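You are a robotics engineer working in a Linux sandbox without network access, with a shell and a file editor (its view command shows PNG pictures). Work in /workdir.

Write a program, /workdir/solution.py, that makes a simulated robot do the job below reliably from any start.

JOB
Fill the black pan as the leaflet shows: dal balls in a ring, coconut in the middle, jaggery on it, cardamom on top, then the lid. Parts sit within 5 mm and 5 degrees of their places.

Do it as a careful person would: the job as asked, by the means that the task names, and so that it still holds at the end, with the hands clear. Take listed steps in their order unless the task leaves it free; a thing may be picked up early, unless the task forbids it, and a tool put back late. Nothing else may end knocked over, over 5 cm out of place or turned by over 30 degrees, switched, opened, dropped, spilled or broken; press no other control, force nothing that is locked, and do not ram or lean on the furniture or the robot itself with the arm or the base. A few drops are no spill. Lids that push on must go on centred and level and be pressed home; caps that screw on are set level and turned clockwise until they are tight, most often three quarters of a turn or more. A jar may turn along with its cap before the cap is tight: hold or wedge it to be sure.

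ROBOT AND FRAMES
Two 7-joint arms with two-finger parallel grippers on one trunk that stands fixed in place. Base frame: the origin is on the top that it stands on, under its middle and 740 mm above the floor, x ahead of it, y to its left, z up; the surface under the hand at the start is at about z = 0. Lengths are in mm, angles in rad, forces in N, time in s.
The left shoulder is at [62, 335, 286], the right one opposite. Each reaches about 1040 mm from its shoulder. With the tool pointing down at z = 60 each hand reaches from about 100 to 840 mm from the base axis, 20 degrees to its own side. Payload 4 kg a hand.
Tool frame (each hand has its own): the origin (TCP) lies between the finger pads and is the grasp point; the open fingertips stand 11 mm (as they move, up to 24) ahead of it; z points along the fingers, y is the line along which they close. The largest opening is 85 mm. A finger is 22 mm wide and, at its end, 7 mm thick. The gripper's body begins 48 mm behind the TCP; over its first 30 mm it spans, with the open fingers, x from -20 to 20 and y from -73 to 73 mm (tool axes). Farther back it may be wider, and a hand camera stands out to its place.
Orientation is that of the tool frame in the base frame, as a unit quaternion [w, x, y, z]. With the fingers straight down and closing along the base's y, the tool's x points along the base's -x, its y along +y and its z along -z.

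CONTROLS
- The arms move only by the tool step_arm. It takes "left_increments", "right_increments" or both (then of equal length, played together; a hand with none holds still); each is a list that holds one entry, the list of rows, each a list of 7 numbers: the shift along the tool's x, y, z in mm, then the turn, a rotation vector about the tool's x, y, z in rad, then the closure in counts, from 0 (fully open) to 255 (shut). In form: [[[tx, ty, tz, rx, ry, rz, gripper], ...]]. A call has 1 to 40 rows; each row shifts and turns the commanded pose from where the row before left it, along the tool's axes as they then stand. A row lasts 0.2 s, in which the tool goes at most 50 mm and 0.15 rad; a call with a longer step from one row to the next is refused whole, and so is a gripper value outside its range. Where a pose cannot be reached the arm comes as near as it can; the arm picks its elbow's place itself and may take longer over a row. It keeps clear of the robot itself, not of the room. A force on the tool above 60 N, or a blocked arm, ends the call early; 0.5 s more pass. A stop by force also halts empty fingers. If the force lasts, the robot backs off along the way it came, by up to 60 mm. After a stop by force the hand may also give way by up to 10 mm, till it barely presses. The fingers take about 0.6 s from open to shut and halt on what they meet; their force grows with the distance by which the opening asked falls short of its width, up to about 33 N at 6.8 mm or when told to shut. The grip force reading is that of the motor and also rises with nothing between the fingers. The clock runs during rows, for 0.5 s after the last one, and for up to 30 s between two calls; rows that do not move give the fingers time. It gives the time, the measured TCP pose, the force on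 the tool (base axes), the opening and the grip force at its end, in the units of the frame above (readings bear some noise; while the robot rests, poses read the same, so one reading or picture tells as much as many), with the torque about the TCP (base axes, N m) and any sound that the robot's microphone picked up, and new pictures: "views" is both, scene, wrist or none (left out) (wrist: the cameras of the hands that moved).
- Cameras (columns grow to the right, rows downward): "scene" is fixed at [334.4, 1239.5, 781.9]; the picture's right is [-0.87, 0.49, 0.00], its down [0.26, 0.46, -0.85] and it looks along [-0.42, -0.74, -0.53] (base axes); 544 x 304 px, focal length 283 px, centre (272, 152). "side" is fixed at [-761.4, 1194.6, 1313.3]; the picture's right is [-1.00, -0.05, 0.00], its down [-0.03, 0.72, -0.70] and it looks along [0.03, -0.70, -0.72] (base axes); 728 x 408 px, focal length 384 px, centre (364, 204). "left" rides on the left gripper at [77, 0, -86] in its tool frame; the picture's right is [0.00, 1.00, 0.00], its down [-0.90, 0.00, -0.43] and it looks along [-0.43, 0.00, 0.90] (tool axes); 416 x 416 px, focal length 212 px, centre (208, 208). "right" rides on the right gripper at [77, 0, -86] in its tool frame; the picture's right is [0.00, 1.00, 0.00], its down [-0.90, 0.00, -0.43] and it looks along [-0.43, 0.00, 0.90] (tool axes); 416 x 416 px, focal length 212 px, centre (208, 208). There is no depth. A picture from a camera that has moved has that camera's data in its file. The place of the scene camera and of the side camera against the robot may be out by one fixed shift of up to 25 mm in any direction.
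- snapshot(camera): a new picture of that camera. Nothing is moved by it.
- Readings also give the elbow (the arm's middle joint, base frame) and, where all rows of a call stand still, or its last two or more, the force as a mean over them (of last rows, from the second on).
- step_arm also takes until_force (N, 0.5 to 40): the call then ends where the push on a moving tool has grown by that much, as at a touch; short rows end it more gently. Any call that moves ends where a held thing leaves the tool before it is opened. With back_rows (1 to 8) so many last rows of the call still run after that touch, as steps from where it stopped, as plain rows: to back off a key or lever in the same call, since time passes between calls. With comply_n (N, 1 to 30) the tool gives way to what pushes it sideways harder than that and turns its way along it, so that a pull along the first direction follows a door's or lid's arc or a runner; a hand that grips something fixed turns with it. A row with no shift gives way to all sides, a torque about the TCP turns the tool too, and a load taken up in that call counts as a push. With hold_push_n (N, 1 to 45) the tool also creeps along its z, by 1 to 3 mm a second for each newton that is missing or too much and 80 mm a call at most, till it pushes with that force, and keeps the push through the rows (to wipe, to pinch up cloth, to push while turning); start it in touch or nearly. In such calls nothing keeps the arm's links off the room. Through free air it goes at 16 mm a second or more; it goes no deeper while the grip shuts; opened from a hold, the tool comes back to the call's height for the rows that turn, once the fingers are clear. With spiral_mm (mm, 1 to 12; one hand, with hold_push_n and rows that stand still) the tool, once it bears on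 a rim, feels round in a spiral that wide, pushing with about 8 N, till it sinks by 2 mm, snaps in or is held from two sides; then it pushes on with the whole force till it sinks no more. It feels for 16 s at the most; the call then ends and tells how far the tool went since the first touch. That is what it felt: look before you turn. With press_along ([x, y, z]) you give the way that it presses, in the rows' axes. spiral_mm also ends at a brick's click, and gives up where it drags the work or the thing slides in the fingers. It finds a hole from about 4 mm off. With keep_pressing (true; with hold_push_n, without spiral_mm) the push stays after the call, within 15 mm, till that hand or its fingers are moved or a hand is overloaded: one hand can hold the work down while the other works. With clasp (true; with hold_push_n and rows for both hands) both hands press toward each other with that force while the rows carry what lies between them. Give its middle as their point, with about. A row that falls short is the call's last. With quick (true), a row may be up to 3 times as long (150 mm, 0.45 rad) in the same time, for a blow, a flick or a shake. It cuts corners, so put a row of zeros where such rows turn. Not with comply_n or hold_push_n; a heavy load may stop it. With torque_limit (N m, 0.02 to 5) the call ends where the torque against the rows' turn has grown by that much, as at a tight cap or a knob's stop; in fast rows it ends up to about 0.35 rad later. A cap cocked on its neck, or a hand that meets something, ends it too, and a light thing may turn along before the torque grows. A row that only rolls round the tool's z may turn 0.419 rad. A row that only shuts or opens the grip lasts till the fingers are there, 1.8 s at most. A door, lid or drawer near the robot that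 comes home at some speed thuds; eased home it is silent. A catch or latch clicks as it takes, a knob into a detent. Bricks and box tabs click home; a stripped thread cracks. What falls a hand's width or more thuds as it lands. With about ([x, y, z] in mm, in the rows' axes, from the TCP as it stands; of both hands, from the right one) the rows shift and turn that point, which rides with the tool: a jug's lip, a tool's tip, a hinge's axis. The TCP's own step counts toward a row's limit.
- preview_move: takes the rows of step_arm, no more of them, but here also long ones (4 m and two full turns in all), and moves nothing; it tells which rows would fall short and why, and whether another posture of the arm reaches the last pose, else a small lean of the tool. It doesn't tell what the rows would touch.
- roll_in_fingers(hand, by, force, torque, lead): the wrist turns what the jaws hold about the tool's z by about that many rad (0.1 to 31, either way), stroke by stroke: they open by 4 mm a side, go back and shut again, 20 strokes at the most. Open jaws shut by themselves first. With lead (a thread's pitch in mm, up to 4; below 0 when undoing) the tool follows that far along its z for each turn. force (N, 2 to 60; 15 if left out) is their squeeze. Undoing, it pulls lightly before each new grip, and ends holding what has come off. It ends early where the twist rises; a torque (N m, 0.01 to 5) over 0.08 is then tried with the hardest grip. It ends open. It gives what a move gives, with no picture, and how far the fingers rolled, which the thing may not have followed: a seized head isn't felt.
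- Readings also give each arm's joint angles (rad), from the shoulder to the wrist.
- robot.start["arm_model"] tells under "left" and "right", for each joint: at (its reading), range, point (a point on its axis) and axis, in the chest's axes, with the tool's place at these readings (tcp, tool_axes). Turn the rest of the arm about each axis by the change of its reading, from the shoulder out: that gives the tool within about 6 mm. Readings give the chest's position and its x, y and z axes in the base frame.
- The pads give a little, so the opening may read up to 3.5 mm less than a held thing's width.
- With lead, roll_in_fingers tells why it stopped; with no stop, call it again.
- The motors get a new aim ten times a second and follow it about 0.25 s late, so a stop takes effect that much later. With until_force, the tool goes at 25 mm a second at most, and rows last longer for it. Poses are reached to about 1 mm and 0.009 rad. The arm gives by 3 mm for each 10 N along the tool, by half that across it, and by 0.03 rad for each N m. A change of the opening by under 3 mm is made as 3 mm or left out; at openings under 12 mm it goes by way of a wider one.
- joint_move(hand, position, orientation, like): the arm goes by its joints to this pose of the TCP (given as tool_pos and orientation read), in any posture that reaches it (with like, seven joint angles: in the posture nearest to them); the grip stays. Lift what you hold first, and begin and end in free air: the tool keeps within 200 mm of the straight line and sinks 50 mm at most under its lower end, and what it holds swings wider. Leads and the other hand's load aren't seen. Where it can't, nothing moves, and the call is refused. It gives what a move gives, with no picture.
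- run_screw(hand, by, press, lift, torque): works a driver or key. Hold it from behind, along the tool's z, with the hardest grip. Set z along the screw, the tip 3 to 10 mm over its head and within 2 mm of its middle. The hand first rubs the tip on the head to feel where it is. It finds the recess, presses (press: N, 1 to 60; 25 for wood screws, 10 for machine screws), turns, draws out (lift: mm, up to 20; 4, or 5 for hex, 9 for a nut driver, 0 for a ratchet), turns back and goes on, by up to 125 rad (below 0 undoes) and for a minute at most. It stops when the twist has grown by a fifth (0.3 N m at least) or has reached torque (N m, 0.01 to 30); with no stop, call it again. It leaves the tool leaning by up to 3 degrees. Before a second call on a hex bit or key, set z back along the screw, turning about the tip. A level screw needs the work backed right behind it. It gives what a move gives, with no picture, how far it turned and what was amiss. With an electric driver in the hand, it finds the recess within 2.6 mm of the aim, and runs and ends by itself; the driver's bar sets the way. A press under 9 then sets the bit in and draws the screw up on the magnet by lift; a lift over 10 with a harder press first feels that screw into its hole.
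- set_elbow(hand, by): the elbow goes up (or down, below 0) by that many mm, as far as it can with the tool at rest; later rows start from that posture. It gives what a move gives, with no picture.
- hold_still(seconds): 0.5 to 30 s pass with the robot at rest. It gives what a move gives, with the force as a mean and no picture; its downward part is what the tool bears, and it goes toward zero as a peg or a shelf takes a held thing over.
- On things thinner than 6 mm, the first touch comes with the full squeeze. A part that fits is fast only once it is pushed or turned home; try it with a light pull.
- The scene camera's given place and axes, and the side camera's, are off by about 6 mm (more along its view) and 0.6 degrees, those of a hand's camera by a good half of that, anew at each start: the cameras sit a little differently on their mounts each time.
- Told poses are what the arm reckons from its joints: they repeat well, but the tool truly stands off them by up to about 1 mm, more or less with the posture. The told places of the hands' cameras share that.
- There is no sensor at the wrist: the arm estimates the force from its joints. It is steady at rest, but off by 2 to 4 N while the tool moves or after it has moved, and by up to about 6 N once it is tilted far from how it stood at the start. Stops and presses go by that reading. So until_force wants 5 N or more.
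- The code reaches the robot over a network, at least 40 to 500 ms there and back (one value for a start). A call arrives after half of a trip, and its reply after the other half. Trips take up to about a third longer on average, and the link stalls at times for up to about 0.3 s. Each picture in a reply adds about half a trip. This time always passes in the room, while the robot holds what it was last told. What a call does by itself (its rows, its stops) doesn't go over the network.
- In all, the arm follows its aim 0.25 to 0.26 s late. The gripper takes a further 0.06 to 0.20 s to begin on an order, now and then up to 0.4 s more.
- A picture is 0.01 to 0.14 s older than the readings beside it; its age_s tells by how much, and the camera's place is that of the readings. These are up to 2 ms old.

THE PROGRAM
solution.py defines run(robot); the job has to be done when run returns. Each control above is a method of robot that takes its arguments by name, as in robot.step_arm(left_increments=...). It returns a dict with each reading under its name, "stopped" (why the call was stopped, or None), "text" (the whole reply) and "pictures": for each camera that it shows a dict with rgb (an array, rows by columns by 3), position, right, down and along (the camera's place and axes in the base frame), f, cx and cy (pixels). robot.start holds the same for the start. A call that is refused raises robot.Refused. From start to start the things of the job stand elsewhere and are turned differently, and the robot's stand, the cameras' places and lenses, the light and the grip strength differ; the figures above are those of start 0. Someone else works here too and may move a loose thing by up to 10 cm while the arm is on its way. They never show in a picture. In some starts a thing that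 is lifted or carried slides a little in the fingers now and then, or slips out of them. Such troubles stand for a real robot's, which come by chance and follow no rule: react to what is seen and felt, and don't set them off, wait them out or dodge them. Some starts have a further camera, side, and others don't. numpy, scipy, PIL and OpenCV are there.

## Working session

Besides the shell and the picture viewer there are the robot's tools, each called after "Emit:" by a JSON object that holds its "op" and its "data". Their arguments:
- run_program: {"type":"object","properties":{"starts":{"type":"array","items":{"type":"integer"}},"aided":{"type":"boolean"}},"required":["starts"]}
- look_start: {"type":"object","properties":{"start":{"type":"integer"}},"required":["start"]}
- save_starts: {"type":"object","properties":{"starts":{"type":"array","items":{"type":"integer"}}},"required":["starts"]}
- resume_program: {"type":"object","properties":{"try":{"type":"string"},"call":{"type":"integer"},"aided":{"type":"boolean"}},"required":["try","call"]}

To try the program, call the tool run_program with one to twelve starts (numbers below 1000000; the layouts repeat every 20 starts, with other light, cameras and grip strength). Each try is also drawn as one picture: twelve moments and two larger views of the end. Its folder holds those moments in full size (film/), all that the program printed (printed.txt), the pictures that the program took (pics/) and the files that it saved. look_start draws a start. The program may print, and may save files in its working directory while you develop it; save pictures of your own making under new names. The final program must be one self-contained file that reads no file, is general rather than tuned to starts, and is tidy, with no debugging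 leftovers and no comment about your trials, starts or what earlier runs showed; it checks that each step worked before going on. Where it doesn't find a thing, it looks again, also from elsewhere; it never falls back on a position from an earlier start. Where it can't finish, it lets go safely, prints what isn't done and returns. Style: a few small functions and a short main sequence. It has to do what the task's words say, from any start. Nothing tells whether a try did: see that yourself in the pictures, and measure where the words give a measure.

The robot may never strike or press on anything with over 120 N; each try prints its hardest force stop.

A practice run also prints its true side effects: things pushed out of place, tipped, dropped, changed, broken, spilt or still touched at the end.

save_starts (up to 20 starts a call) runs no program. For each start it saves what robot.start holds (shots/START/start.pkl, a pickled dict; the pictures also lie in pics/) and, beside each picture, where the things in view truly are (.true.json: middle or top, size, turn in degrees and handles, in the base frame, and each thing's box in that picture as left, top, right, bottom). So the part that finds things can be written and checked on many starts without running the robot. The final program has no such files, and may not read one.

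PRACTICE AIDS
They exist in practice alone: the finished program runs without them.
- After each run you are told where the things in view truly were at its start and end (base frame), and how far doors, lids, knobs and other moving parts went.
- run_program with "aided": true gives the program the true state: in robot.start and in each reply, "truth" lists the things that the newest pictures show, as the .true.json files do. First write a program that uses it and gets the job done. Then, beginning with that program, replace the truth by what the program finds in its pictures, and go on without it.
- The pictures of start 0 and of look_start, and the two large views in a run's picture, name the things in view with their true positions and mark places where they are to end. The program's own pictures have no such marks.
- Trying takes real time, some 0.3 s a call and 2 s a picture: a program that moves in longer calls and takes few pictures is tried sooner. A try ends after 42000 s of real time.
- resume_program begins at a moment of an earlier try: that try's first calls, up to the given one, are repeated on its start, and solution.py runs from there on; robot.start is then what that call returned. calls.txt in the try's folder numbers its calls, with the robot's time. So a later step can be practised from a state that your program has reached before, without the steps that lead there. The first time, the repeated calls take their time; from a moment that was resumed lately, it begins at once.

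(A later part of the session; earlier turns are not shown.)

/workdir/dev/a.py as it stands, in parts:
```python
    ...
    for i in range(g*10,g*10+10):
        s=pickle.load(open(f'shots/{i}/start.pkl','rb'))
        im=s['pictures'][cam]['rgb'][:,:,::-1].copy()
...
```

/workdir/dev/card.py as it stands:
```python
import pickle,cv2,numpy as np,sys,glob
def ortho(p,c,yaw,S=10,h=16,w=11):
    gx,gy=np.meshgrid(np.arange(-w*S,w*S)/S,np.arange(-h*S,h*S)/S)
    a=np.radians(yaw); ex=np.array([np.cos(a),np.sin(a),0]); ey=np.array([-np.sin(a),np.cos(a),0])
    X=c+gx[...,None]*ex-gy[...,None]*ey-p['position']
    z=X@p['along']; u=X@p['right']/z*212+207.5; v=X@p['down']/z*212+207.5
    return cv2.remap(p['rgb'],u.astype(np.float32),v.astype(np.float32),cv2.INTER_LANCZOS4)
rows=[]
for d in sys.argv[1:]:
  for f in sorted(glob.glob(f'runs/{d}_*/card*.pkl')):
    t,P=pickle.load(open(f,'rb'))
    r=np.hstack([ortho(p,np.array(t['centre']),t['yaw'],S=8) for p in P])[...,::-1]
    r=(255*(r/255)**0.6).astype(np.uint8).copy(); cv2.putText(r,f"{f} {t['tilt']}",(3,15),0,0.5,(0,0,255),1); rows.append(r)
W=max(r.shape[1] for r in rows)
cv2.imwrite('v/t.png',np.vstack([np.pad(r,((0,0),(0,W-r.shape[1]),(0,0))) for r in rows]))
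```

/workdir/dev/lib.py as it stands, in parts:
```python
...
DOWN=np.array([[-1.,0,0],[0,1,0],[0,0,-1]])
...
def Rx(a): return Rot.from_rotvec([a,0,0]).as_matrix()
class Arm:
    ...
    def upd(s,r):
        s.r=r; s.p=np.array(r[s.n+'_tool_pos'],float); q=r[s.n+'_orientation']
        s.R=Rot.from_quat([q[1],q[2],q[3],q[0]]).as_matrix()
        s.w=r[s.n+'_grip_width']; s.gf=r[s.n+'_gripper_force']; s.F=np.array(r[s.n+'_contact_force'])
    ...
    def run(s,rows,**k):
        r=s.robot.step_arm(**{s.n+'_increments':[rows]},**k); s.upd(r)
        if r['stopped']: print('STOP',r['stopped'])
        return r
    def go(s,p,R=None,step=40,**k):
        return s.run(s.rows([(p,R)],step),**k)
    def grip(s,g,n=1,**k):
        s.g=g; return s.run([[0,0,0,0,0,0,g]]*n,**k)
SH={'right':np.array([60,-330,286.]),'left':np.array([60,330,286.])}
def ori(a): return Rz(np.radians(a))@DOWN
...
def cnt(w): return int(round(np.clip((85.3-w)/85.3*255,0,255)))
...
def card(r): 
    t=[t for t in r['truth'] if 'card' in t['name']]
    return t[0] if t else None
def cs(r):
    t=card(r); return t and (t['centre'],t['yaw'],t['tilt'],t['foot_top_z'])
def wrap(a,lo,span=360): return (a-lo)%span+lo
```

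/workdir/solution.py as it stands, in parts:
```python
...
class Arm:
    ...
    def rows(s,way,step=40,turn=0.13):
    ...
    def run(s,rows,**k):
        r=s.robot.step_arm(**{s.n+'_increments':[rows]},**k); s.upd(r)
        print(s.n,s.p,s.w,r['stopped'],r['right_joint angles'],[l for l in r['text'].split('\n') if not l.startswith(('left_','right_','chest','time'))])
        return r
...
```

```bash
cd /workdir; python3 - <<'E'
import pickle
for i in range(0,20,2):
    s=pickle.load(open(f'shots/{i}/start.pkl','rb'));print(i,s['left_joint angles'],s['right_joint angles'])
s=open('dev/lib.py').read()
s=s.replace("        if r['stopped']: print('STOP',r['stopped'])","        if r['stopped']: print('STOP',r['stopped'][:90])\n        if 'out of reach' in r['text']: print('REACH',[l for l in r['text'].split('\\n') if 'out of reach' in l],r[s.n+'_joint angles'])")
s+='''
def posture(p,R,n):
    w=np.array(p)-309.5*R[:,2]-SH[n]; d=np.linalg.norm(w); az=np.arctan2(w[1],w[0]); sg=1 if n=='right' else -1
    j2=np.pi/2-np.arcsin(w[2]/d)-np.arccos((421**2+d*d-314**2)/(842*d)); j4=np.arccos((d*d-421**2-314**2)/(2*421*314))
    psi=np.arctan2(-R[1,0],-R[0,0])
    return [float(v) for v in (sg*az,j2,0,j4,0,np.pi-j2-j4,(sg*(psi-az))%(2*np.pi)-np.pi)]
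def jmove(A,p,R):
    q=Rot.from_matrix(R).as_quat()
    like=posture(p,R,A.n)
    r=A.robot.joint_move(hand=A.n,position=[float(v) for v in p],orientation=[float(q[3]),*map(float,q[:3])],like=like); A.upd(r)
    print('jmove',A.n,np.round(like,2),r[A.n+'_joint angles'],A.p,r['time'])
'''
open('dev/lib.py','w').write(s)
E
cat dev/lib.py > solution.py; cat >> solution.py <<'E'
def run(robot):
    L=Arm(robot,'left'); A=Arm(robot,'right')
    T={t['name']:t for t in robot.start['truth']}
    L.go([330,400,330],ori(40))
    t=T['large cardamom']; c=np.array(t['centre']); floor=4
    pan=np.array(T['black puran pan']['centre'])+[-35,-35,0]
    A.go([400,-300,250],DOWN)
    jmove(A,[400,-300,220],ori(-90))
    for k in range(24):
        for _ in range(2):
            c=np.array(t['centre']); R=ori(wrap(t['yaw']-90,-170,180))
            A.g=cnt(20)
            r=A.go([c[0],c[1],120 if k==0 else 45],R,views='wrist')
            t=card(r) or t
            if np.linalg.norm(c-t['centre'])<2: break
        A.go([c[0],c[1],floor+25],R,step=10)
        r=A.grip(cnt(7),views='wrist'); print('grip',A.w,A.gf,cs(r),end=' ')
        r=A.go([c[0],c[1],120 if k==0 else 50],R,step=20); print(A.w,end=' ')
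        floor=4.8
        a=[0.2,0.35,0.5,0.6,0.7,0.8][k%6]
        R=Rx(a)@ori(0)
        q=np.array([pan[0],pan[1]+30,floor+1.5+12*np.sin(a)])
        if k==0: A.go([q[0],q[1],120],ori(0))
        A.go(q-R[:,2]*24+[0,0,15],R)
        r=A.go(q-R[:,2]*24,R,step=10)
        A.grip(cnt(14))
        r=A.go([pan[0],pan[1]+20,80],ori(0),views='wrist'); print('roll',round(np.degrees(a)),'->',cs(r))
        if card(r) is None: r=A.go([pan[0]+60,pan[1],120],ori(0),views='wrist'); print(cs(r))
        t=card(r)
    print(A.r['right_joint angles'])
    A.go(A.p+[0,0,100])
E
```

```text
0 [0.429, 0.202, -0.29, 1.555, 0.059, 1.393, 2.417] [-0.831, 0.763, -1.567, 1.738, 0.77, 1.447, 2.286]
2 [0.232, 0.424, -0.497, 1.403, 0.201, 1.363, 2.41] [1.955, -0.482, 1.239, 1.749, 0.456, 1.56, 2.381]
4 [-0.026, 0.312, -0.616, 1.557, 0.183, 1.333, 2.529] [-0.461, 0.553, -1.121, 1.475, 0.499, 1.424, 2.468]
6 [0.387, 0.614, -0.279, 0.873, 0.161, 1.67, 2.541] [0.518, 0.422, 0.997, 1.623, -0.365, 1.297, -2.602]
8 [0.152, 0.302, -0.429, 1.456, 0.126, 1.41, 2.559] [-0.461, 0.56, -1.147, 1.447, 0.51, 1.457, 2.459]
10 [-0.262, 0.347, -0.918, 1.574, 0.281, 1.36, 2.454] [-0.695, 0.602, -1.41, 1.508, 0.593, 1.532, 2.431]
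12 [0.112, 0.295, -0.476, 1.417, 0.134, 1.461, 2.557] [-0.337, 0.335, -1.012, 1.491, 0.284, 1.471, 2.463]
14 [0.346, 0.618, -0.358, 0.904, 0.204, 1.649, 2.517] [-0.705, 0.632, -1.44, 1.545, 0.628, 1.513, 2.398]
16 [-0.625, 0.48, -1.463, 1.564, 0.475, 1.527, 2.293] [-0.134, 0.318, -0.785, 1.436, 0.223, 1.478, 2.496]
18 [0.428, 0.195, -0.29, 1.527, 0.058, 1.426, 2.423] [-0.737, 0.707, -1.489, 1.639, 0.709, 1.463, 2.323]
```

Emit:
{"op": "run_program", "data": {"starts": [2], "aided": true}}

```text
start 2: the program ran to its end; ended at 305 s after 197 calls; force stops 0; side effects: none; picture: runs/010_start2/film.png
truly, at the start (base frame, mm): black puran pan middle [402.0, 64.0, 25.0], turned -91.0 degrees; dal ball middle [283.0, -160.0, 21.0], turned 90.0 degrees; dal ball middle [283.0, -235.0, 21.0], turned 140.0 degrees; dal ball middle [358.0, -160.0, 21.0], turned -170.0 degrees; dal ball middle [358.0, -235.0, 21.0], turned -120.0 degrees; dal ball middle [433.0, -160.0, 21.0], turned -70.0 degrees; dal ball middle [433.0, -235.0, 21.0], turned -20.0 degrees; coconut cake middle [423.0, -335.0, 14.0], turned 90.0 degrees; jaggery block middle [336.0, -312.0, 15.0], turned 90.0 degrees; large cardamom middle [334.0, -381.0, 8.0], turned 141.0 degrees; glass lid middle [360.0, 319.0, 34.0], turned -91.0 degrees; puran leaflet middle [640.0, -104.0, 133.0], turned -91.0 degrees; ingredient tray middle [358.0, -260.0, 9.0], turned -90.0 degrees; orange t-shirt middle [378.0, -568.0, 36.0], its own corners (two of the hem, then the upper outer ends) [[373.0, -489.0, 5.0], [381.0, -561.0, 5.0], [279.0, -617.0, 5.0], [454.0, -513.0, 5.0]], the middle of its top edge [355.0, -652.0, 9.0], 21% lying open; washing basket middle [368.0, -565.0,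 40.0], turned -180.0 degrees
truly, at the end (base frame, mm): black puran pan middle [402.0, 64.0, 25.0], turned -91.0 degrees; dal ball middle [283.0, -160.0, 21.0], turned 90.0 degrees; dal ball middle [283.0, -235.0, 21.0], turned 140.0 degrees; dal ball middle [358.0, -160.0, 21.0], turned -170.0 degrees; dal ball middle [358.0, -235.0, 21.0], turned -120.0 degrees; dal ball middle [433.0, -160.0, 21.0], turned -70.0 degrees; dal ball middle [433.0, -235.0, 21.0], turned -20.0 degrees; coconut cake middle [423.0, -335.0, 14.0], turned 90.0 degrees; jaggery block middle [336.0, -312.0, 15.0], turned 90.0 degrees; large cardamom middle [366.0, 58.0, 9.0], turned -91.0 degrees; glass lid middle [360.0, 319.0, 34.0], turned -91.0 degrees; puran leaflet middle [640.0, -104.0, 133.0], turned -91.0 degrees; ingredient tray middle [358.0, -260.0, 9.0], turned -90.0 degrees; red napkin middle [393.0, 579.0, 15.0], its own corners [[360.0, 550.0, 1.0], [303.0, 609.0, 7.0], [362.0, 640.0, 3.0], [485.0, 483.0, 1.0]], 33% lying open
 [5.0, 14.0])
grip 8.8 5.0 ([367.0, 58.0, 9.0], -91.0, 0, [5.0, 14.0]) 8.8 roll 34 -> ([366.0, 58.0, 9.0], -90.0, 0, [5.0, 14.0])
grip 8.8 4.3 ([366.0, 58.0, 9.0], -90.0, 0, [5.0, 14.0]) 8.8 roll 40 -> ([366.0, 58.0, 9.0], -90.0, 0, [5.0, 14.0])
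grip 8.8 3.9 ([366.0, 57.0, 9.0], -90.0, 0, [5.0, 14.0]) 8.8 roll 46 -> ([366.0, 58.0, 9.0], -90.0, 0, [5.0, 14.0])
grip 8.8 4.0 ([366.0, 58.0, 9.0], -90.0, 0, [5.0, 14.0]) 8.8 roll 11 -> ([367.0, 59.0, 9.0], -89.0, 0, [5.0, 14.0])
grip 8.8 4.0 ([367.0, 59.0, 9.0], -89.0, 0, [5.0, 14.0]) 8.8 roll 20 -> ([367.0, 59.0, 9.0], -89.0, 0, [5.0, 14.0])
grip 8.8 4.2 ([367.0, 59.0, 9.0], -89.0, 0, [5.0, 14.0]) 8.8 roll 29 -> ([369.0, 58.0, 9.0], -90.0, 0, [5.0, 14.0])
grip 8.8 5.1 ([369.0, 58.0, 9.0], -90.0, 0, [5.0, 14.0]) 8.8 roll 34 -> ([367.0, 58.0, 9.0], -89.0, 0, [5.0, 14.0])
grip 8.8 3.8 ([367.0, 58.0, 9.0], -89.0, 0, [5.0, 14.0]) 8.8 roll 40 -> ([366.0, 57.0, 9.0], -90.0, 0, [5.0, 14.0])
grip 8.8 4.5 ([366.0, 57.0, 9.0], -90.0, 0, [5.0, 14.0]) 8.8 roll 46 -> ([367.0, 58.0, 9.0], -90.0, 0, [5.0, 14.0])
grip 8.8 4.7 ([367.0, 57.0, 9.0], -90.0, 0, [5.0, 14.0]) 8.8 roll 11 -> ([367.0, 58.0, 9.0], -90.0, 0, [5.0, 14.0])
grip 8.8 3.9 ([367.0, 58.0, 9.0], -90.0, 0, [5.0, 14.0]) 8.8 roll 20 -> ([367.0, 58.0, 9.0], -90.0, 0, [5.0, 14.0])
grip 8.8 4.5 ([367.0, 58.0, 9.0], -90.0, 0, [5.0, 14.0]) 8.8 roll 29 -> ([367.0, 58.0, 9.0], -90.0, 0, [5.0, 14.0])
grip 8.8 3.8 ([367.0, 58.0, 9.0], -90.0, 0, [5.0, 14.0]) 8.8 roll 34 -> ([366.0, 57.0, 9.0], -92.0, 0, [5.0, 14.0])
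grip 8.4 3.5 ([366.0, 57.0, 9.0], -92.0, 0, [5.0, 14.0]) 8.4 roll 40 -> ([366.0, 63.0, 9.0], -90.0, 0, [5.0, 14.0])
grip 8.8 5.6 ([366.0, 63.0, 9.0], -90.0, 0, [5.0, 14.0]) 8.8 roll 46 -> ([366.0, 58.0, 9.0], -90.0, 0, [5.0, 14.0])
grip 8.8 4.6 ([366.0, 59.0, 9.0], -90.0, 0, [5.0, 14.0]) 8.8 roll 11 -> ([367.0, 59.0, 9.0], -90.0, 0, [5.0, 14.0])
grip 8.8 4.8 ([367.0, 59.0, 9.0], -90.0, 0, [5.0, 14.0]) 8.8 roll 20 -> ([367.0, 58.0, 9.0], -89.0, 0, [5.0, 14.0])
grip 8.8 3.9 ([367.0, 58.0, 9.0], -89.0, 0, [5.0, 14.0]) 8.8 roll 29 -> ([367.0, 57.0, 9.0], -90.0, 0, [5.0, 14.0])
grip 8.8 5.0 ([367.0, 57.0, 9.0], -90.0, 0, [5.0, 14.0]) 8.8 roll 34 -> ([367.0, 58.0, 9.0], -91.0, 0, [5.0, 14.0])
grip 8.4 4.0 ([367.0, 58.0, 9.0], -91.0, 1, [5.0, 14.0]) 8.4 roll 40 -> ([367.0, 57.0, 9.0], -90.0, 0, [5.0, 14.0])
grip 8.8 5.1 ([367.0, 57.0, 9.0], -90.0, 0, [5.0, 14.0]) 8.8 roll 46 -> ([366.0, 58.0, 9.0], -91.0, 0, [5.0, 14.0])
[0.806, 0.691, -0.124, 1.67, 0.112, 0.789, 2.161]
```

```bash
cd /workdir; cat dev/lib.py > solution.py; cat >> solution.py <<'E'
def run(robot):
    L=Arm(robot,'left'); A=Arm(robot,'right')
    T={t['name']:t for t in robot.start['truth']}
    L.go([380,400,300],ori(40)); jmove(L,[380,400,250],ori(90))
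    t=T['large cardamom']; c=np.array(t['centre']); floor=0
    pan=np.array(T['black puran pan']['centre'])+[-35,-35,0]
    tr=T['ingredient tray']['centre']
    A.go([400,-300,250],DOWN)
    jmove(A,[400,-300,220],ori(-90))
    R=ori(-90); A.g=cnt(28)
    r=A.go([c[0],tr[1]-163,110],R,views='wrist'); print(cs(r))
    A.go([c[0],tr[1]-163,50],R,step=15)
    r=A.go([c[0],tr[1]-163,24],R,step=5,until_force=6,views='wrist'); print(A.p,cs(r))
    for w in (24,21,18,15,12,9,6):
        r=A.grip(cnt(w)); print(w,A.w,A.gf)
        if A.gf>2: break
    r=A.go(A.p+[0,0,100],R,step=15,views='wrist'); print(A.w,A.gf,cs(r))
    A.go([pan[0],pan[1],120],R); A.go([pan[0],pan[1],29.5],R,step=20); A.grip(cnt(30))
    floor=4.8; held=[]
    for k in range(7):
        r=A.go([pan[0]+40,pan[1],70],ori(0),views='wrist'); t=card(r); print('state',cs(r))
        c=np.array(t['centre']); a=wrap(t['yaw']-90,-150,180); R=ori(a); pics=[]
        A.g=0
        for d in (30,0):
          for b in (0,-90,-180):
            r=A.go(c*[1,1,0]+[0,0,50]+ori(a+b)@[-d,0,0],ori(a+b),views='wrist'); pics.append(r['pictures']['right'])
        pickle.dump((t,pics),open(f'card{k}.pkl','wb'))
        A.g=cnt(20); A.go([c[0],c[1],45],R); A.go([c[0],c[1],floor+24.7],R,step=10)
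        r=A.grip(cnt(7),views='wrist'); print(' grip',A.w,A.gf,cs(r))
        A.go([c[0],c[1],150],R)
        P=np.array([400,0,260.]); Rr=Rx(0.75)@ori(-90); Rl=Rx(0.75-np.pi/2)@ori(90)
        A.go(P-Rr[:,2]*20,Rr)
        cp=P-Rl[:,2]*45
        L.go(cp-Rl@[77,0,-86]-Rl[:,2]*60,Rl)
        r=L.go(cp-Rl@[77,0,-86],Rl,views='wrist'); held.append((r['pictures']['left'],A.p,A.R,t))
        L.go(cp-Rl@[77,0,-86]-Rl[:,2]*160,Rl)
        R=ori(0); c=pan.copy()
        A.go([c[0],c[1],150],R); A.go([c[0],c[1],50],R); A.go([c[0],c[1],floor+24.7],R,step=10); r=A.grip(cnt(16),views='wrist'); print(' put',cs(r)); 
        c=np.array(card(r)['centre']) if card(r) else c
        A.go([c[0],c[1],50],R); A.g=cnt(1); R=ori(-90)
        A.go([c[0],c[1]-4,50],R); A.go([c[0],c[1]-4,41],R); A.go([c[0],c[1]-4,34],R,step=1,until_force=5); print(' touch',A.p,A.F)
        r=A.go(A.p+[0,16,-0.7],R,step=2); print(' rolled',A.p,A.F)
        A.go(A.p+[0,0,20],R,step=5)
    pickle.dump(held,open('held.pkl','wb'))
    A.go(A.p+[0,0,100])
E
```

```text
(no output)
```

Emit:
{"op": "run_program", "data": {"starts": [14], "aided": true}}

```text
start 14: the program ran to its end; ended at 322 s after 194 calls; force stops 0; side effects: none; picture: runs/011_start14/film.png
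truly, at the start (base frame, mm): black puran pan middle [410.0, 65.0, 25.0], turned -90.0 degrees; dal ball middle [283.0, -160.0, 21.0], turned 90.0 degrees; dal ball middle [283.0, -235.0, 21.0], turned 140.0 degrees; dal ball middle [358.0, -160.0, 21.0], turned -170.0 degrees; dal ball middle [358.0, -235.0, 21.0], turned -120.0 degrees; dal ball middle [433.0, -160.0, 21.0], turned -70.0 degrees; dal ball middle [433.0, -235.0, 21.0], turned -20.0 degrees; coconut cake middle [423.0, -335.0, 14.0], turned 90.0 degrees; jaggery block middle [336.0, -312.0, 15.0], turned 90.0 degrees; large cardamom middle [335.0, -422.0, 4.0], turned 112.0 degrees; glass lid middle [365.0, 320.0, 34.0], turned -90.0 degrees; ingredient tray middle [358.0, -260.0, 9.0], turned -90.0 degrees; puran leaflet middle [651.0, -99.0, 133.0], turned -90.0 degrees; orange t-shirt middle [378.0, -568.0, 36.0], its own corners (two of the hem, then the upper outer ends) [[373.0, -489.0, 5.0], [381.0, -561.0, 5.0], [279.0, -617.0, 5.0], [454.0, -513.0, 5.0]], the middle of its top edge [355.0, -652.0, 9.0], 21% lying open; washing basket middle [368.0, -565.0, 40.0], turned -180.0 degrees
truly, at the end (base frame, mm): black puran pan middle [410.0, 65.0, 25.0], turned -90.0 degrees; dal ball middle [283.0, -160.0, 21.0], turned 90.0 degrees; dal ball middle [283.0, -235.0, 21.0], turned 140.0 degrees; dal ball middle [358.0, -160.0, 21.0], turned -170.0 degrees; dal ball middle [358.0, -235.0, 21.0], turned -120.0 degrees; dal ball middle [433.0, -160.0, 21.0], turned -70.0 degrees; dal ball middle [433.0, -235.0, 21.0], turned -20.0 degrees; coconut cake middle [423.0, -335.0, 14.0], turned 90.0 degrees; jaggery block middle [336.0, -312.0, 15.0], turned 90.0 degrees; large cardamom middle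 [375.0, 32.0, 9.0], turned -90.0 degrees; glass lid middle [365.0, 320.0, 34.0], turned -90.0 degrees; puran leaflet middle [651.0, -99.0, 133.0], turned -90.0 degrees; ingredient tray middle [358.0, -260.0, 9.0], turned -90.0 degrees
r as the arm can: row 1 (row 1: joint 7 at its end (1 is at the shoulder); short by 2.0 mm and 0.122 rad)'] [1.559, 1.587, 1.869, 1.758, -1.532, 1.869, -3.054]
state ([375.0, 31.0, 9.0], -90.0, 115, [3.0, 14.0])
REACH ['right hand out of reach, approached as far as the arm can: row 2 (row 2: joint 7 at its end (1 is at the shoulder); short by 3.0 mm and 0.122 rad)'] [1.508, 1.534, 1.803, 1.688, -1.501, 1.792, -3.061]
REACH ['right hand out of reach, approached as far as the arm can: row 1 (row 1: joint 7 at its end (1 is at the shoulder); short by 2.0 mm and 0.122 rad)'] [1.508, 1.532, 1.801, 1.688, -1.499, 1.791, -3.061]
REACH ['right hand out of reach, approached as far as the arm can: row 2 (row 2: joint 7 at its end (1 is at the shoulder); short by 0.0 mm and 0.122 rad)'] [1.569, 1.546, 1.822, 1.763, -1.503, 1.812, -3.056]
REACH ['right hand out of reach, approached as far as the arm can: row 1 (row 1: joint 7 at its end (1 is at the shoulder); short by 0.0 mm and 0.122 rad)'] [1.569, 1.545, 1.822, 1.763, -1.501, 1.812, -3.056]
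 grip 8.0 14.2 ([375.0, 31.0, 11.0], 91.0, 86, [6.0, 15.0])
REACH ['right hand out of reach, approached as far as the arm can: row 3 (row 3: joint 6, 7 at its end (1 is at the shoulder); short by 8.0 mm and 0.105 rad)'] [1.466, 1.384, 1.993, 1.676, -1.395, 2.049, -3.061]
 put ([375.0, 30.0, 10.0], 90.0, 80, [4.0, 15.0])
REACH ['right hand out of reach, approached as far as the arm can: row 2 (row 2: joint 7 at its end (1 is at the shoulder); short by 1.0 mm and 0.122 rad)'] [1.564, 1.562, 1.841, 1.756, -1.506, 1.834, -3.056]
REACH ['right hand out of reach, approached as far as the arm can: row 1 (row 1: joint 7 at its end (1 is at the shoulder); short by 1.0 mm and 0.122 rad)'] [1.564, 1.56, 1.841, 1.756, -1.506, 1.834, -3.056]
REACH ['right hand out of reach, approached as far as the arm can: row 1 (row 1: joint 7 at its end (1 is at the shoulder); short by 1.0 mm and 0.087 rad)'] [1.569, 1.562, 1.84, 1.761, -1.508, 1.833, -3.056]
 touch [373.5  29.4  49.2] [-0.1  0.7  0.5]
REACH ['right hand out of reach, approached as far as the arm can: row 1 (row 1: joint 7 at its end (1 is at the shoulder); short by 1.0 mm and 0.122 rad)'] [1.567, 1.562, 1.84, 1.761, -1.508, 1.833, -3.056]
 rolled [373.6  29.4  49.3] [-0.1  0.7  0.5]
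REACH ['right hand out of reach, approached as far as the arm can: row 1 (row 1: joint 7 at its end (1 is at the shoulder); short by 2.0 mm and 0.122 rad)'] [1.567, 1.562, 1.84, 1.761, -1.508, 1.833, -3.056]
```

```bash
cd /workdir; cat $(ls -d runs/* | tail -1)/printed.txt | head -30
```

```text
jmove left [-0.22  0.12  0.    1.93  0.    1.09  1.79] [-0.258, 0.115, -0.045, 1.934, 0.009, 1.093, 1.778] [379.3 400.2 249.5] 6.2
jmove right [0.09 0.19 0.   1.96 0.   1.   1.48] [0.051, 0.185, -0.033, 1.958, 0.002, 0.998, 1.485] [ 400.2 -299.9  219.9] 12.5
([335.0, -422.0, 4.0], 112.0, 114, [-2.0, 9.0])
[ 335.6 -422.9   24.2] ([335.0, -422.0, 4.0], 112.0, 114, [-2.0, 9.0])
24 23.6 0.0
21 20.8 0.0
18 17.6 0.1
15 14.8 0.0
12 11.6 0.1
9 8.8 0.1
6 8.0 4.7
8.0 5.0 ([336.0, -420.0, 106.0], -80.0, 90, [101.0, 110.0])
state ([379.0, 32.0, 9.0], -180.0, 114, [3.0, 14.0])
REACH ['right hand out of reach, approached as far as the arm can: row 14 (row 14: joint 7 at its end (1 is at the shoulder); short by 1.0 mm and 0.122 rad)'] [1.557, 1.597, 1.881, 1.705, -1.555, 1.88, -3.065]
REACH ['right hand out of reach, approached as far as the arm can: row 1 (row 1: joint 7 at its end (1 is at the shoulder); short by 1.0 mm and 0.122 rad)'] [1.557, 1.595, 1.88, 1.705, -1.555, 1.88, -3.063]
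REACH ['right hand out of reach, approached as far as the arm can: row 14 (row 14: joint 7 at its end (1 is at the shoulder); short by 0.0 mm and 0.07 rad)'] [1.559, 1.571, 1.84, 1.749, -1.522, 1.833, -3.061]
REACH ['right hand out of reach, approached as far as the arm can: row 1 (row 1: joint 7 at its end (1 is at the shoulder); short by 1.0 mm and 0.122 rad)'] [1.56, 1.569, 1.84, 1.749, -1.522, 1.831, -3.06]
 grip 7.6 0.0 ([379.0, 32.0, 9.0], -180.0, 114, [3.0, 14.0])
REACH ['right hand out of reach, approached as far as the arm can: row 1 (row 1: joint 7 at its end (1 is at the shoulder); short by 9.0 mm and 0.122 rad)'] [1.56, 1.569, 1.84, 1.749, -1.522, 1.831, -3.06]
REACH ['right hand out of reach, approached as far as the arm can: row 1 (row 1: joint 7 at its end (1 is at the shoulder); short by 17.0 mm and 0.122 rad)'] [1.546, 1.6, 1.881, 1.747, -1.552, 1.885, -3.056]
REACH ['left hand out of reach, approached as far as the arm can: row 9 (row 9: the arm would meet the other arm; short by 20.0 mm and 0.052 rad)'] [-0.145, 0.356, -0.288, 2.098, -0.946, 0.862, 2.154]
REACH ['left hand out of reach, approached as far as the arm can: row 1 (row 1: the arm would meet the other arm; short by 39.0 mm and 0.035 rad)'] [-0.147, 0.356, -0.288, 2.1, -0.949, 0.86, 2.157]
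 put ([379.0, 32.0, 9.0], -180.0, 114, [3.0, 14.0])
REACH ['right hand out of reach, approached as far as the arm can: row 2 (row 2: joint 7 at its end (1 is at the shoulder); short by 1.0 mm and 0.122 rad)'] [1.559, 1.571, 1.826, 1.745, -1.518, 1.826, -3.06]
REACH ['right hand out of reach, approached as far as the arm can: row 1 (row 1: joint 7 at its end (1 is at the shoulder); short by 0.0 mm and 0.122 rad)'] [1.557, 1.569, 1.826, 1.745, -1.518, 1.826, -3.058]
REACH ['right hand out of reach, approached as far as the arm can: row 1 (row 1: joint 7 at its end (1 is at the shoulder); short by 1.0 mm and 0.122 rad)'] [1.557, 1.569, 1.826, 1.745, -1.518, 1.826, -3.058]
 touch [377.6  30.8  42.5] [-0.4  1.4 -0.3]
REACH ['right hand out of reach, approached as far as the arm can: row 1 (row 1: joint 7 at its end (1 is at the shoulder); short by 1.0 mm and 0.122 rad)'] [1.557, 1.569, 1.826, 1.745, -1.518, 1.826, -3.058]
 rolled [377.6  30.8  42.5] [-0.5  1.4 -0.4]
REACH ['right hand out of reach, approached as far as the arm can: row 1 (row 1: joint 7 at its end (1 is at the shoulder); short by 2.0 mm and 0.122 rad)'] [1.557, 1.569, 1.826, 1.745, -1.518, 1.826, -3.058]
```

```bash
cd /workdir; python3 - <<'E'
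s=open('solution.py').read()
s=s.replace("a=wrap(t['yaw']-90,-150,180)","a=wrap(t['yaw']-90,-145,180)").replace("for b in (0,-90,-180):","for b in (0,-60,-120):").replace("        A.g=cnt(20); A.go([c[0],c[1],45],R)","        A.g=cnt(20); A.go([c[0],c[1],45],R); A.go([c[0],c[1],45],R)").replace("cnt(7),views","cnt(6),views").replace("Rr=Rx(0.75)@ori(-90); Rl=Rx(0.75-np.pi/2)@ori(90)","Rr=Rx(0.8)@ori(-90); Rl=Rx(0.8-np.pi/2-0.15)@ori(90)").replace("cp=P-Rl[:,2]*45","cp=P-Rr[:,0]*0+Rr[:,0]*45")
open('solution.py','w').write(s)
E
grep -v REACH runs/011_start14/printed.txt | cut -c1-150 | tail -38
```

```text
6 8.0 4.7
8.0 5.0 ([336.0, -420.0, 106.0], -80.0, 90, [101.0, 110.0])
state ([379.0, 32.0, 9.0], -180.0, 114, [3.0, 14.0])
 grip 7.6 0.0 ([379.0, 32.0, 9.0], -180.0, 114, [3.0, 14.0])
 put ([379.0, 32.0, 9.0], -180.0, 114, [3.0, 14.0])
 touch [377.6  30.8  42.5] [-0.4  1.4 -0.3]
 rolled [377.6  30.8  42.5] [-0.5  1.4 -0.4]
state ([379.0, 32.0, 9.0], -180.0, 114, [3.0, 14.0])
 grip 9.2 5.3 ([379.0, 32.0, 9.0], 180.0, 111, [3.0, 15.0])
 put ([374.0, 32.0, 9.0], -90.0, 114, [3.0, 14.0])
STOP stopped in row 7 (right hand): the force on the tool changed by as much as was asked; the 
 touch [373.5  28.1  37.8] [-1.4  0.4  1.2]
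 rolled [373.8  43.7  37.8] [-1.2 -0.4  3.9]
state ([374.0, 43.0, 9.0], -90.0, 114, [3.0, 14.0])
 grip 8.4 13.8 ([374.0, 43.0, 11.0], 89.0, 84, [6.0, 16.0])
 put ([375.0, 33.0, 9.0], -90.0, 115, [3.0, 14.0])
 touch [371.8  33.3  49.2] [0.2 0.9 1.3]
 rolled [371.8  33.3  49.2] [0.3 0.8 1.3]
state ([375.0, 33.0, 9.0], -90.0, 114, [3.0, 14.0])
 grip 8.0 18.1 ([375.0, 33.0, 11.0], 89.0, 89, [6.0, 15.0])
 put ([375.0, 33.0, 9.0], -87.0, 115, [2.0, 15.0])
 touch [373.9  33.7  49.3] [-1.7  0.7  0.5]
 rolled [373.9  33.7  49.3] [-1.7  0.7  0.6]
state ([375.0, 33.0, 9.0], -90.0, 115, [3.0, 14.0])
 grip 8.0 4.5 ([375.0, 34.0, 10.0], 123.0, 90, [5.0, 14.0])
 put ([375.0, 32.0, 9.0], -90.0, 115, [3.0, 14.0])
 touch [374.4  32.   49.8] [-0.4  1.7 -0.1]
 rolled [374.3  31.9  49.6] [-0.5  1.6 -0.2]
state ([375.0, 32.0, 9.0], -90.0, 115, [3.0, 14.0])
 grip 9.6 6.7 ([375.0, 32.0, 9.0], -90.0, 116, [3.0, 14.0])
 put ([375.0, 31.0, 9.0], -90.0, 115, [3.0, 14.0])
 touch [374.8  31.   49.3] [-1.4  0.9  0.8]
 rolled [374.8  31.   49.3] [-1.3  1.   0.8]
state ([375.0, 31.0, 9.0], -90.0, 115, [3.0, 14.0])
 grip 8.0 14.2 ([375.0, 31.0, 11.0], 91.0, 86, [6.0, 15.0])
 put ([375.0, 30.0, 10.0], 90.0, 80, [4.0, 15.0])
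 touch [373.5  29.4  49.2] [-0.1  0.7  0.5]
 rolled [373.6  29.4  49.3] [-0.1  0.7  0.5]
```

```bash
cd /workdir; python3 - <<'E'
import pickle,glob,cv2,numpy as np
P=pickle.load(open(sorted(glob.glob('runs/*/held.pkl'))[-1],'rb'))
ims=[cv2.resize((255*(p[0]['rgb'][:240,90:330,::-1]/255)**.6).astype(np.uint8),None,fx=1.6,fy=1.6) for p in P]; ims.append(ims[0]*0)
cv2.imwrite('v/s.png',np.vstack([np.hstack(ims[:4]),np.hstack(ims[4:8])]))
E
python3 dev/card.py 011; python3 -c "
import cv2
a=cv2.imread('/workdir/v/t.png'); cv2.imwrite('/workdir/v/t.png',a[256:768])"
```

```text
(no output)
```

View /workdir/v/s.png

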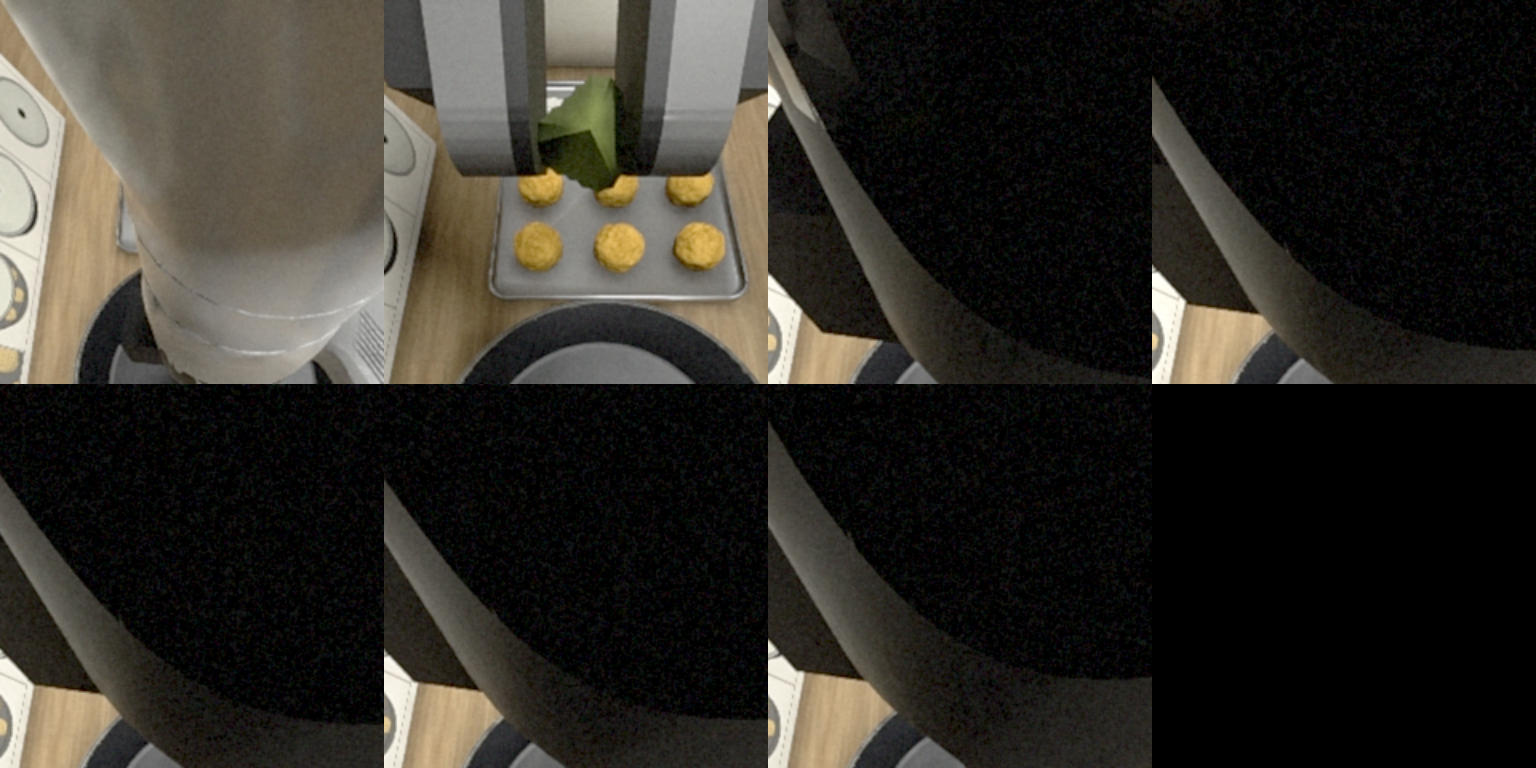

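View /workdir/v/t.png

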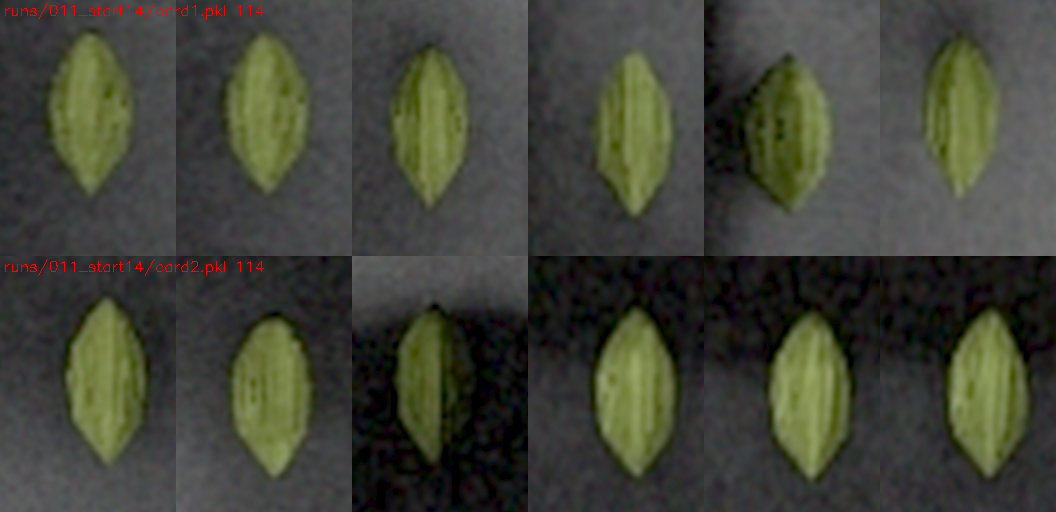

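```bash
cd /workdir; cat > dev/lib2.py <<'E'
import numpy as np, cv2, pickle
from scipy.spatial.transform import Rotation as Rot
DOWN=np.diag([-1.,1,-1]); rad=np.radians
def rot(*v): return Rot.from_rotvec(v).as_matrix()
def frame(yaw,tilt=(0,0)): return rot(0,0,yaw)@rot(*tilt,0)@DOWN
def wrap(a,mid=0,span=2*np.pi): return (a-mid+span/2)%span-span/2+mid
def tip(w): return 11+(np.sqrt(57.15**2-(37.7-(85-w)/2)**2)-43)*13/14.1
def P3(p,z): return np.array([p[0],p[1],z],float)
LOG=[]
class Hand:
    def __init__(s,robot,name):
        s.robot=robot; s.name=name; s.side=1 if name=='left' else -1; s.sh=np.array([60,330*s.side,286.]); s.open=85.3; s.yaw=0; s.read(robot.start)
    def read(s,r):
        s.r=r; s.p=np.array(r[s.name+'_tool_pos'],float); s.R=Rot.from_quat(np.roll(r[s.name+'_orientation'],-1)).as_matrix()
        M=s.R@DOWN; s.yaw=wrap(np.arctan2(M[1,0]-M[0,1],M[0,0]+M[1,1]),s.yaw); s.tilt=Rot.from_matrix(rot(0,0,-s.yaw)@M).as_rotvec()[:2]
        s.w=r[s.name+'_grip_width']; s.gf=r[s.name+'_gripper_force']; s.F=np.array(r[s.name+'_contact_force'])
    def az(s,p): return np.arctan2(p[1]-s.sh[1],p[0]-s.sh[0])
    def lean(s,p,R):
        ax=np.cross([0,0,1],p-s.sh); ax/=np.linalg.norm(ax)
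        for a in np.arange(0,.6,.005):
            Q=rot(*ax*a)@R
            if np.linalg.norm(p-309.5*Q[:,2]-s.sh)>=254: break
        return Q
    def run(s,rows,**k):
        g=float(np.clip((85.3-s.open)*255/85.3,0,255))
        for i in range(0,len(rows),40):
            r=s.robot.step_arm(**{s.name+'_increments':[[[*map(float,x),round(g)] for x in rows[i:i+40]]]},**k); s.read(r)
            if r['stopped']: print('STOP',r['stopped'][:110]); break
            if 'out of reach' in r['text']: print('REACH',[l[50:] for l in r['text'].split('\n') if 'out of reach' in l],s.p,r[s.name+'_joint angles']); break
        return r
    def go(s,p,yaw=None,tilt=(0,0),step=40,**k):
        yaw=s.yaw if yaw is None else yaw; a=np.r_[s.p,s.yaw,s.tilt]; b=np.r_[p,yaw,tilt]
        n=int(max(np.linalg.norm((b-a)[:3])/step,np.linalg.norm((b-a)[3:])/.12))+1
        q,R=s.p,s.R; rows=[]
        for c in np.linspace(a,b,n+1)[1:]:
            Q=s.lean(c[:3],frame(c[3],c[4:])); rows.append(np.r_[R.T@(c[:3]-q),Rot.from_matrix(R.T@Q).as_rotvec()]); q,R=c[:3],Q
        s.yaw=yaw; r=s.run(rows,**k); s.err=s.p-p; return r
    def grip(s,w): s.open=w; return s.run([np.zeros(6)])
    def jmove(s,p,yaw):
        w=np.array(p)+[0,0,309.5]-s.sh; d=np.linalg.norm(w); az=s.az(p); sg=-s.side
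        j2=np.pi/2-np.arcsin(w[2]/d)-np.arccos((421**2+d*d-314**2)/(842*d)); j4=np.arccos((d*d-421**2-314**2)/(2*421*314))
        like=[float(v) for v in (sg*az,j2,0,j4,0,np.pi-j2-j4,np.pi+sg*(yaw-az))]
        s.yaw=yaw; s.read(s.robot.joint_move(hand=s.name,position=list(map(float,p)),orientation=np.roll(Rot.from_matrix(frame(yaw)).as_quat(),1).tolist(),like=like))
    def look(s,tag):
        r=s.robot.snapshot(camera=s.name)
        LOG.append(dict(tag=tag,hand=s.name,pic=r['pictures'][s.name],truth=r['truth'],p=s.p,R=s.R,w=s.w,yaw=s.yaw,j=s.r[s.name+'_joint angles']))
        for t in r['truth']:
            if t['name']!='dal ball': TR[t['name']]=t
        return r['truth']
    def camat(s,xy,z,yaw,back=0):
        s.go(P3(xy,z)+frame(yaw)@[back-77,0,0],yaw)
TR={}
def pod():
    t=TR['large cardamom']; return t['centre'],t['yaw'],t['tilt']
E
cat dev/lib2.py > solution.py; cat >> solution.py <<'E'
def run(robot):
    try: main(robot)
    finally: pickle.dump(LOG,open('log.pkl','wb'))
def pan():
    t=TR['black puran pan']; a=rad(t['yaw']+135)
    return np.array(t['centre'][:2])-49.5*np.array([np.cos(a),np.sin(a)]),a
def main(robot):
    L,A=Hand(robot,'left'),Hand(robot,'right')
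    for H in (L,A): H.go(P3(H.p,340),0)
    L.go([430,450,340],0); L.jmove([430,450,340],rad(90))
    A.go([450,-260,340],0); A.jmove([450,-260,340],rad(-30))
    A.go([430,-240,280],rad(-15)); T=A.look('survey'); balls=[t['centre'] for t in T if t['name']=='dal ball']
    A.go([440,40,280],rad(-15)); A.look('survey')
    def cal(H):
        c,a=pan(); az=H.az(c)
        for d,z,back in ((30,200,50),(90,110,40),(180,200,50),(270,110,40)):
            H.camat(c,z,az+H.side*rad(d),back); H.look('cal')
        H.camat(c,200,az+H.side*rad(90),50)
    cal(A)
    def overview(H=A):
        c,a=pan(); H.camat(c,190,H.az(c)+H.side*rad(60),50); return H.look('pan')
    def carry(name,c,w,wg,zt,dst,zdst,yawp):
        yaw=A.az(c)-rad(25); A.open=w+16
        A.go(P3(c,100),yaw); T=A.look('hover '+name)
        c=min([t['centre'] for t in T if t['name']==name],key=lambda q:np.hypot(q[0]-c[0],q[1]-c[1]))
        q=P3(c,zt); R=A.lean(q+[0,0,20],frame(yaw)); p=q-R[:,2]*tip(w); tilt=Rot.from_matrix(rot(0,0,-yaw)@R@DOWN).as_rotvec()[:2]
        A.go(p+[0,0,42],yaw,tilt); A.look('low '+name)
        A.go(p,yaw,tilt,step=5,until_force=6); e1=A.err
        A.grip(wg); f=A.gf
        A.go(p+[0,0,60],yaw,tilt,step=25)
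        p=P3(dst,zdst+zt-4.2)-frame(yawp,tilt)[:,2]*tip(w)
        A.go(P3(p,A.p[2]),yawp,tilt); A.look('held '+name)
        A.go(p,yawp,tilt,step=4,until_force=6); e2=A.err; f2=A.gf
        A.grip(w+10); A.go(P3(p,110),yawp,tilt,step=20)
        T=overview(); t=min([t for t in T if t['name']==name],key=lambda t:np.hypot(*(t['centre'][:2]-dst)))
        print(name,f,f2,e1.round(1),e2.round(1),(t['centre'][:2]-dst).round(1),t['centre'][2],t['tilt'],A.r['right_joint angles'])
    for k,b in enumerate(sorted(balls,key=lambda b:-b[1])):
        c,a=pan(); ang=a-rad(15)+rad(60*k)
        carry('dal ball',b,44,41.8,8,c+69*np.array([np.cos(ang),np.sin(ang)]),5.2,wrap(ang,A.az(c)-rad(115),np.pi))
    c,a=pan(); yp=A.az(c)-rad(40)
    carry('coconut cake',TR['coconut cake']['centre'],52,47.5,7,c,5.2,yp)
    carry('jaggery block',TR['jaggery block']['centre'],40,38.3,7,c,25.2,yp)
    tr=TR['ingredient tray']; tc=np.array(tr['centre'][:2]); ty=rad(tr['yaw']+90)
    A.camat(tc+[40,0],230,A.az(tc)-rad(30),60); A.look('tray')
    A.camat(tc+[0,-40],200,ty-rad(90),50); A.look('tray')
    c=np.array(pod()[0]); A.go(P3(c+[25,40,0],110),ty-rad(90)); A.look('pod')
    A.go(P3(c+[0,0,0],110),ty-rad(90)); A.look('pod'); print(pod())
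    A.go([450,-450,300],rad(-90))
    c,a=pan(); L.camat(c,200,L.az(c)+rad(90),50); cal(L)
    c=TR['glass lid']['centre']; yaw=L.az(c)+rad(30)
    L.camat(c,200,yaw,50); L.look('lid'); c=TR['glass lid']['centre']
    L.go(P3(c,110),yaw); L.look('lid low'); L.go(P3(c,68),yaw,step=5,until_force=6); L.grip(0); L.go(P3(c,150),yaw,step=20)
    c,a=pan(); L.go(P3(c,150),yaw); L.look('lid held'); print(TR['glass lid'],c)
    L.go(P3(c,128),yaw,step=10); L.look('lid held'); F=L.F; L.go(P3(c,95),yaw,step=2,until_force=8); print(L.p,F,L.F)
    L.grip(60); L.go(P3(c,170),yaw,step=20); overview(L); print(TR['glass lid'],c)
E
```

```text
(no output)
```

Emit:
{"op": "run_program", "data": {"starts": [13], "aided": true}}

```text
start 13: the program ran to its end; ended at 308 s after 166 calls; force stops 0; side effects: none; picture: runs/012_start13/film.png
truly, at the start (base frame, mm): black puran pan middle [408.0, -7.0, 25.0], turned -92.0 degrees; dal ball middle [283.0, -260.0, 21.0], turned 90.0 degrees; dal ball middle [283.0, -335.0, 21.0], turned 140.0 degrees; dal ball middle [358.0, -260.0, 21.0], turned -170.0 degrees; dal ball middle [358.0, -335.0, 21.0], turned -120.0 degrees; dal ball middle [433.0, -260.0, 21.0], turned -70.0 degrees; dal ball middle [433.0, -335.0, 21.0], turned -20.0 degrees; coconut cake middle [423.0, -435.0, 14.0], turned 90.0 degrees; jaggery block middle [336.0, -412.0, 15.0], turned 90.0 degrees; large cardamom middle [249.0, -525.0, 4.0], turned 100.0 degrees; glass lid middle [373.0, 250.0, 34.0], turned -92.0 degrees; puran leaflet middle [641.0, -181.0, 133.0], turned -92.0 degrees; ingredient tray middle [358.0, -360.0, 9.0], turned -90.0 degrees; orange t-shirt middle [377.0, -668.0, 36.0], its own corners (two of the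 hem, then the upper outer ends) [[373.0, -589.0, 5.0], [381.0, -661.0, 5.0], [279.0, -717.0, 5.0], [454.0, -613.0, 5.0]], the middle of its top edge [355.0, -752.0, 9.0], 21% lying open; washing basket middle [368.0, -665.0, 40.0], turned 180.0 degrees
truly, at the end (base frame, mm): black puran pan middle [408.0, -7.0, 25.0], turned -92.0 degrees; dal ball middle [283.0, -260.0, 21.0], turned 91.0 degrees; dal ball middle [309.0, -74.0, 22.0], turned 14.0 degrees; dal ball middle [375.0, 28.0, 22.0], turned 110.0 degrees; dal ball middle [369.0, -110.0, 22.0], turned 174.0 degrees; dal ball middle [312.0, -5.0, 22.0], turned -87.0 degrees; dal ball middle [431.0, -77.0, 22.0], turned -26.0 degrees; coconut cake middle [372.0, -40.0, 15.0], turned 135.0 degrees; jaggery block middle [372.0, -41.0, 36.0], turned 135.0 degrees; large cardamom middle [249.0, -525.0, 4.0], turned 100.0 degrees; glass lid middle [372.0, -41.0, 76.0], turned -92.0 degrees; puran leaflet middle [641.0, -181.0, 133.0], turned -92.0 degrees; ingredient tray middle [358.0, -360.0, 9.0], turned -90.0 degrees; orange t-shirt middle [377.0, -668.0, 36.0], its own corners (two of the hem, then the upper outer ends) [[373.0, -589.0, 5.0], [381.0, -661.0, 5.0], [279.0, -717.0, 5.0], [454.0, -613.0, 5.0]], the middle of its top edge [355.0, -752.0, 9.0], 21% lying open; washing basket middle [368.0, -665.0, 40.0], turned 180.0 degrees
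STOP stopped in row 3 (right hand): the held thing left the tool; the commanded pose is now the measured one
dal ball 8.4 0.0 [-0.3  0.5  0. ] [ 0.3 -0.7  0. ] [   0.3 -251.6] 21.0 0 [0.688, 0.429, -0.003, 1.707, -0.003, 1.009, 2.157]
dal ball 3.8 3.7 [-0.2  0.   0.8] [ 0.8 -0.1  0.8] [ 0.8 -0.2] 22.0 0 [0.73, 0.428, 0.052, 1.71, -0.024, 1.005, 2.169]
dal ball 3.1 2.7 [ 0.  -0.4 -0.1] [-0.5 -0.   0.5] [-1.3 -0.8] 22.0 0 [0.737, 0.426, 0.063, 1.714, -0.028, 1.002, 2.178]
dal ball 20.7 3.8 [-1.1 -0.5 -0.5] [-0.5 -0.1  0.1] [-1.9 -0.8] 22.0 0 [0.723, 0.429, 0.037, 1.71, -0.014, 1.004, 2.168]
dal ball 2.9 3.2 [ 0.1 -0.2 -1.1] [-0.7 -0.6  0.5] [-0.4 -0.3] 22.0 0 [0.66, 0.428, -0.04, 1.71, 0.017, 1.002, 2.136]
dal ball 2.7 2.9 [-0.1 -0.1  0.5] [0.4 0.2 0.3] [0.7 0.3] 22.0 0 [0.658, 0.426, -0.049, 1.717, 0.024, 0.991, 2.126]
coconut cake 3.9 3.3 [0.2 0.1 0.1] [0.5 0.6 0.4] [0.2 0.8] 15.0 0 [0.599, 0.431, -0.133, 1.712, 0.068, 0.998, 2.091]
jaggery block 1.7 2.7 [-0.3 -0.3 -0.1] [ 0.   0.3 -0.6] [ 0.2 -0.2] 36.0 0 [0.55, 0.435, -0.194, 1.712, 0.091, 1.0, 2.061]
([249.0, -525.0, 4.0], 100.0, 180)
{'name': 'glass lid', 'centre': [371.0, -41.0, 108.0], 'size': [242.0, 242.0, 67.0], 'yaw': -92.0, 'tilt': 1, 'foot_top_z': [72.0, 144.0]} [371.79799177 -40.75891882]
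STOP stopped in row 10 (left hand): the force on the tool changed by as much as was asked; the commanded pose now l
[372.3 -41.  116.7] [-1.  -0.9 -4. ] [ 0.9 -1.2 -1.9]
{'name': 'glass lid', 'centre': [372.0, -41.0, 76.0], 'size': [242.0, 242.0, 67.0], 'yaw': -92.0, 'tilt': 0, 'foot_top_z': [42.0, 109.0]} [371.79799177 -40.75891882]
```

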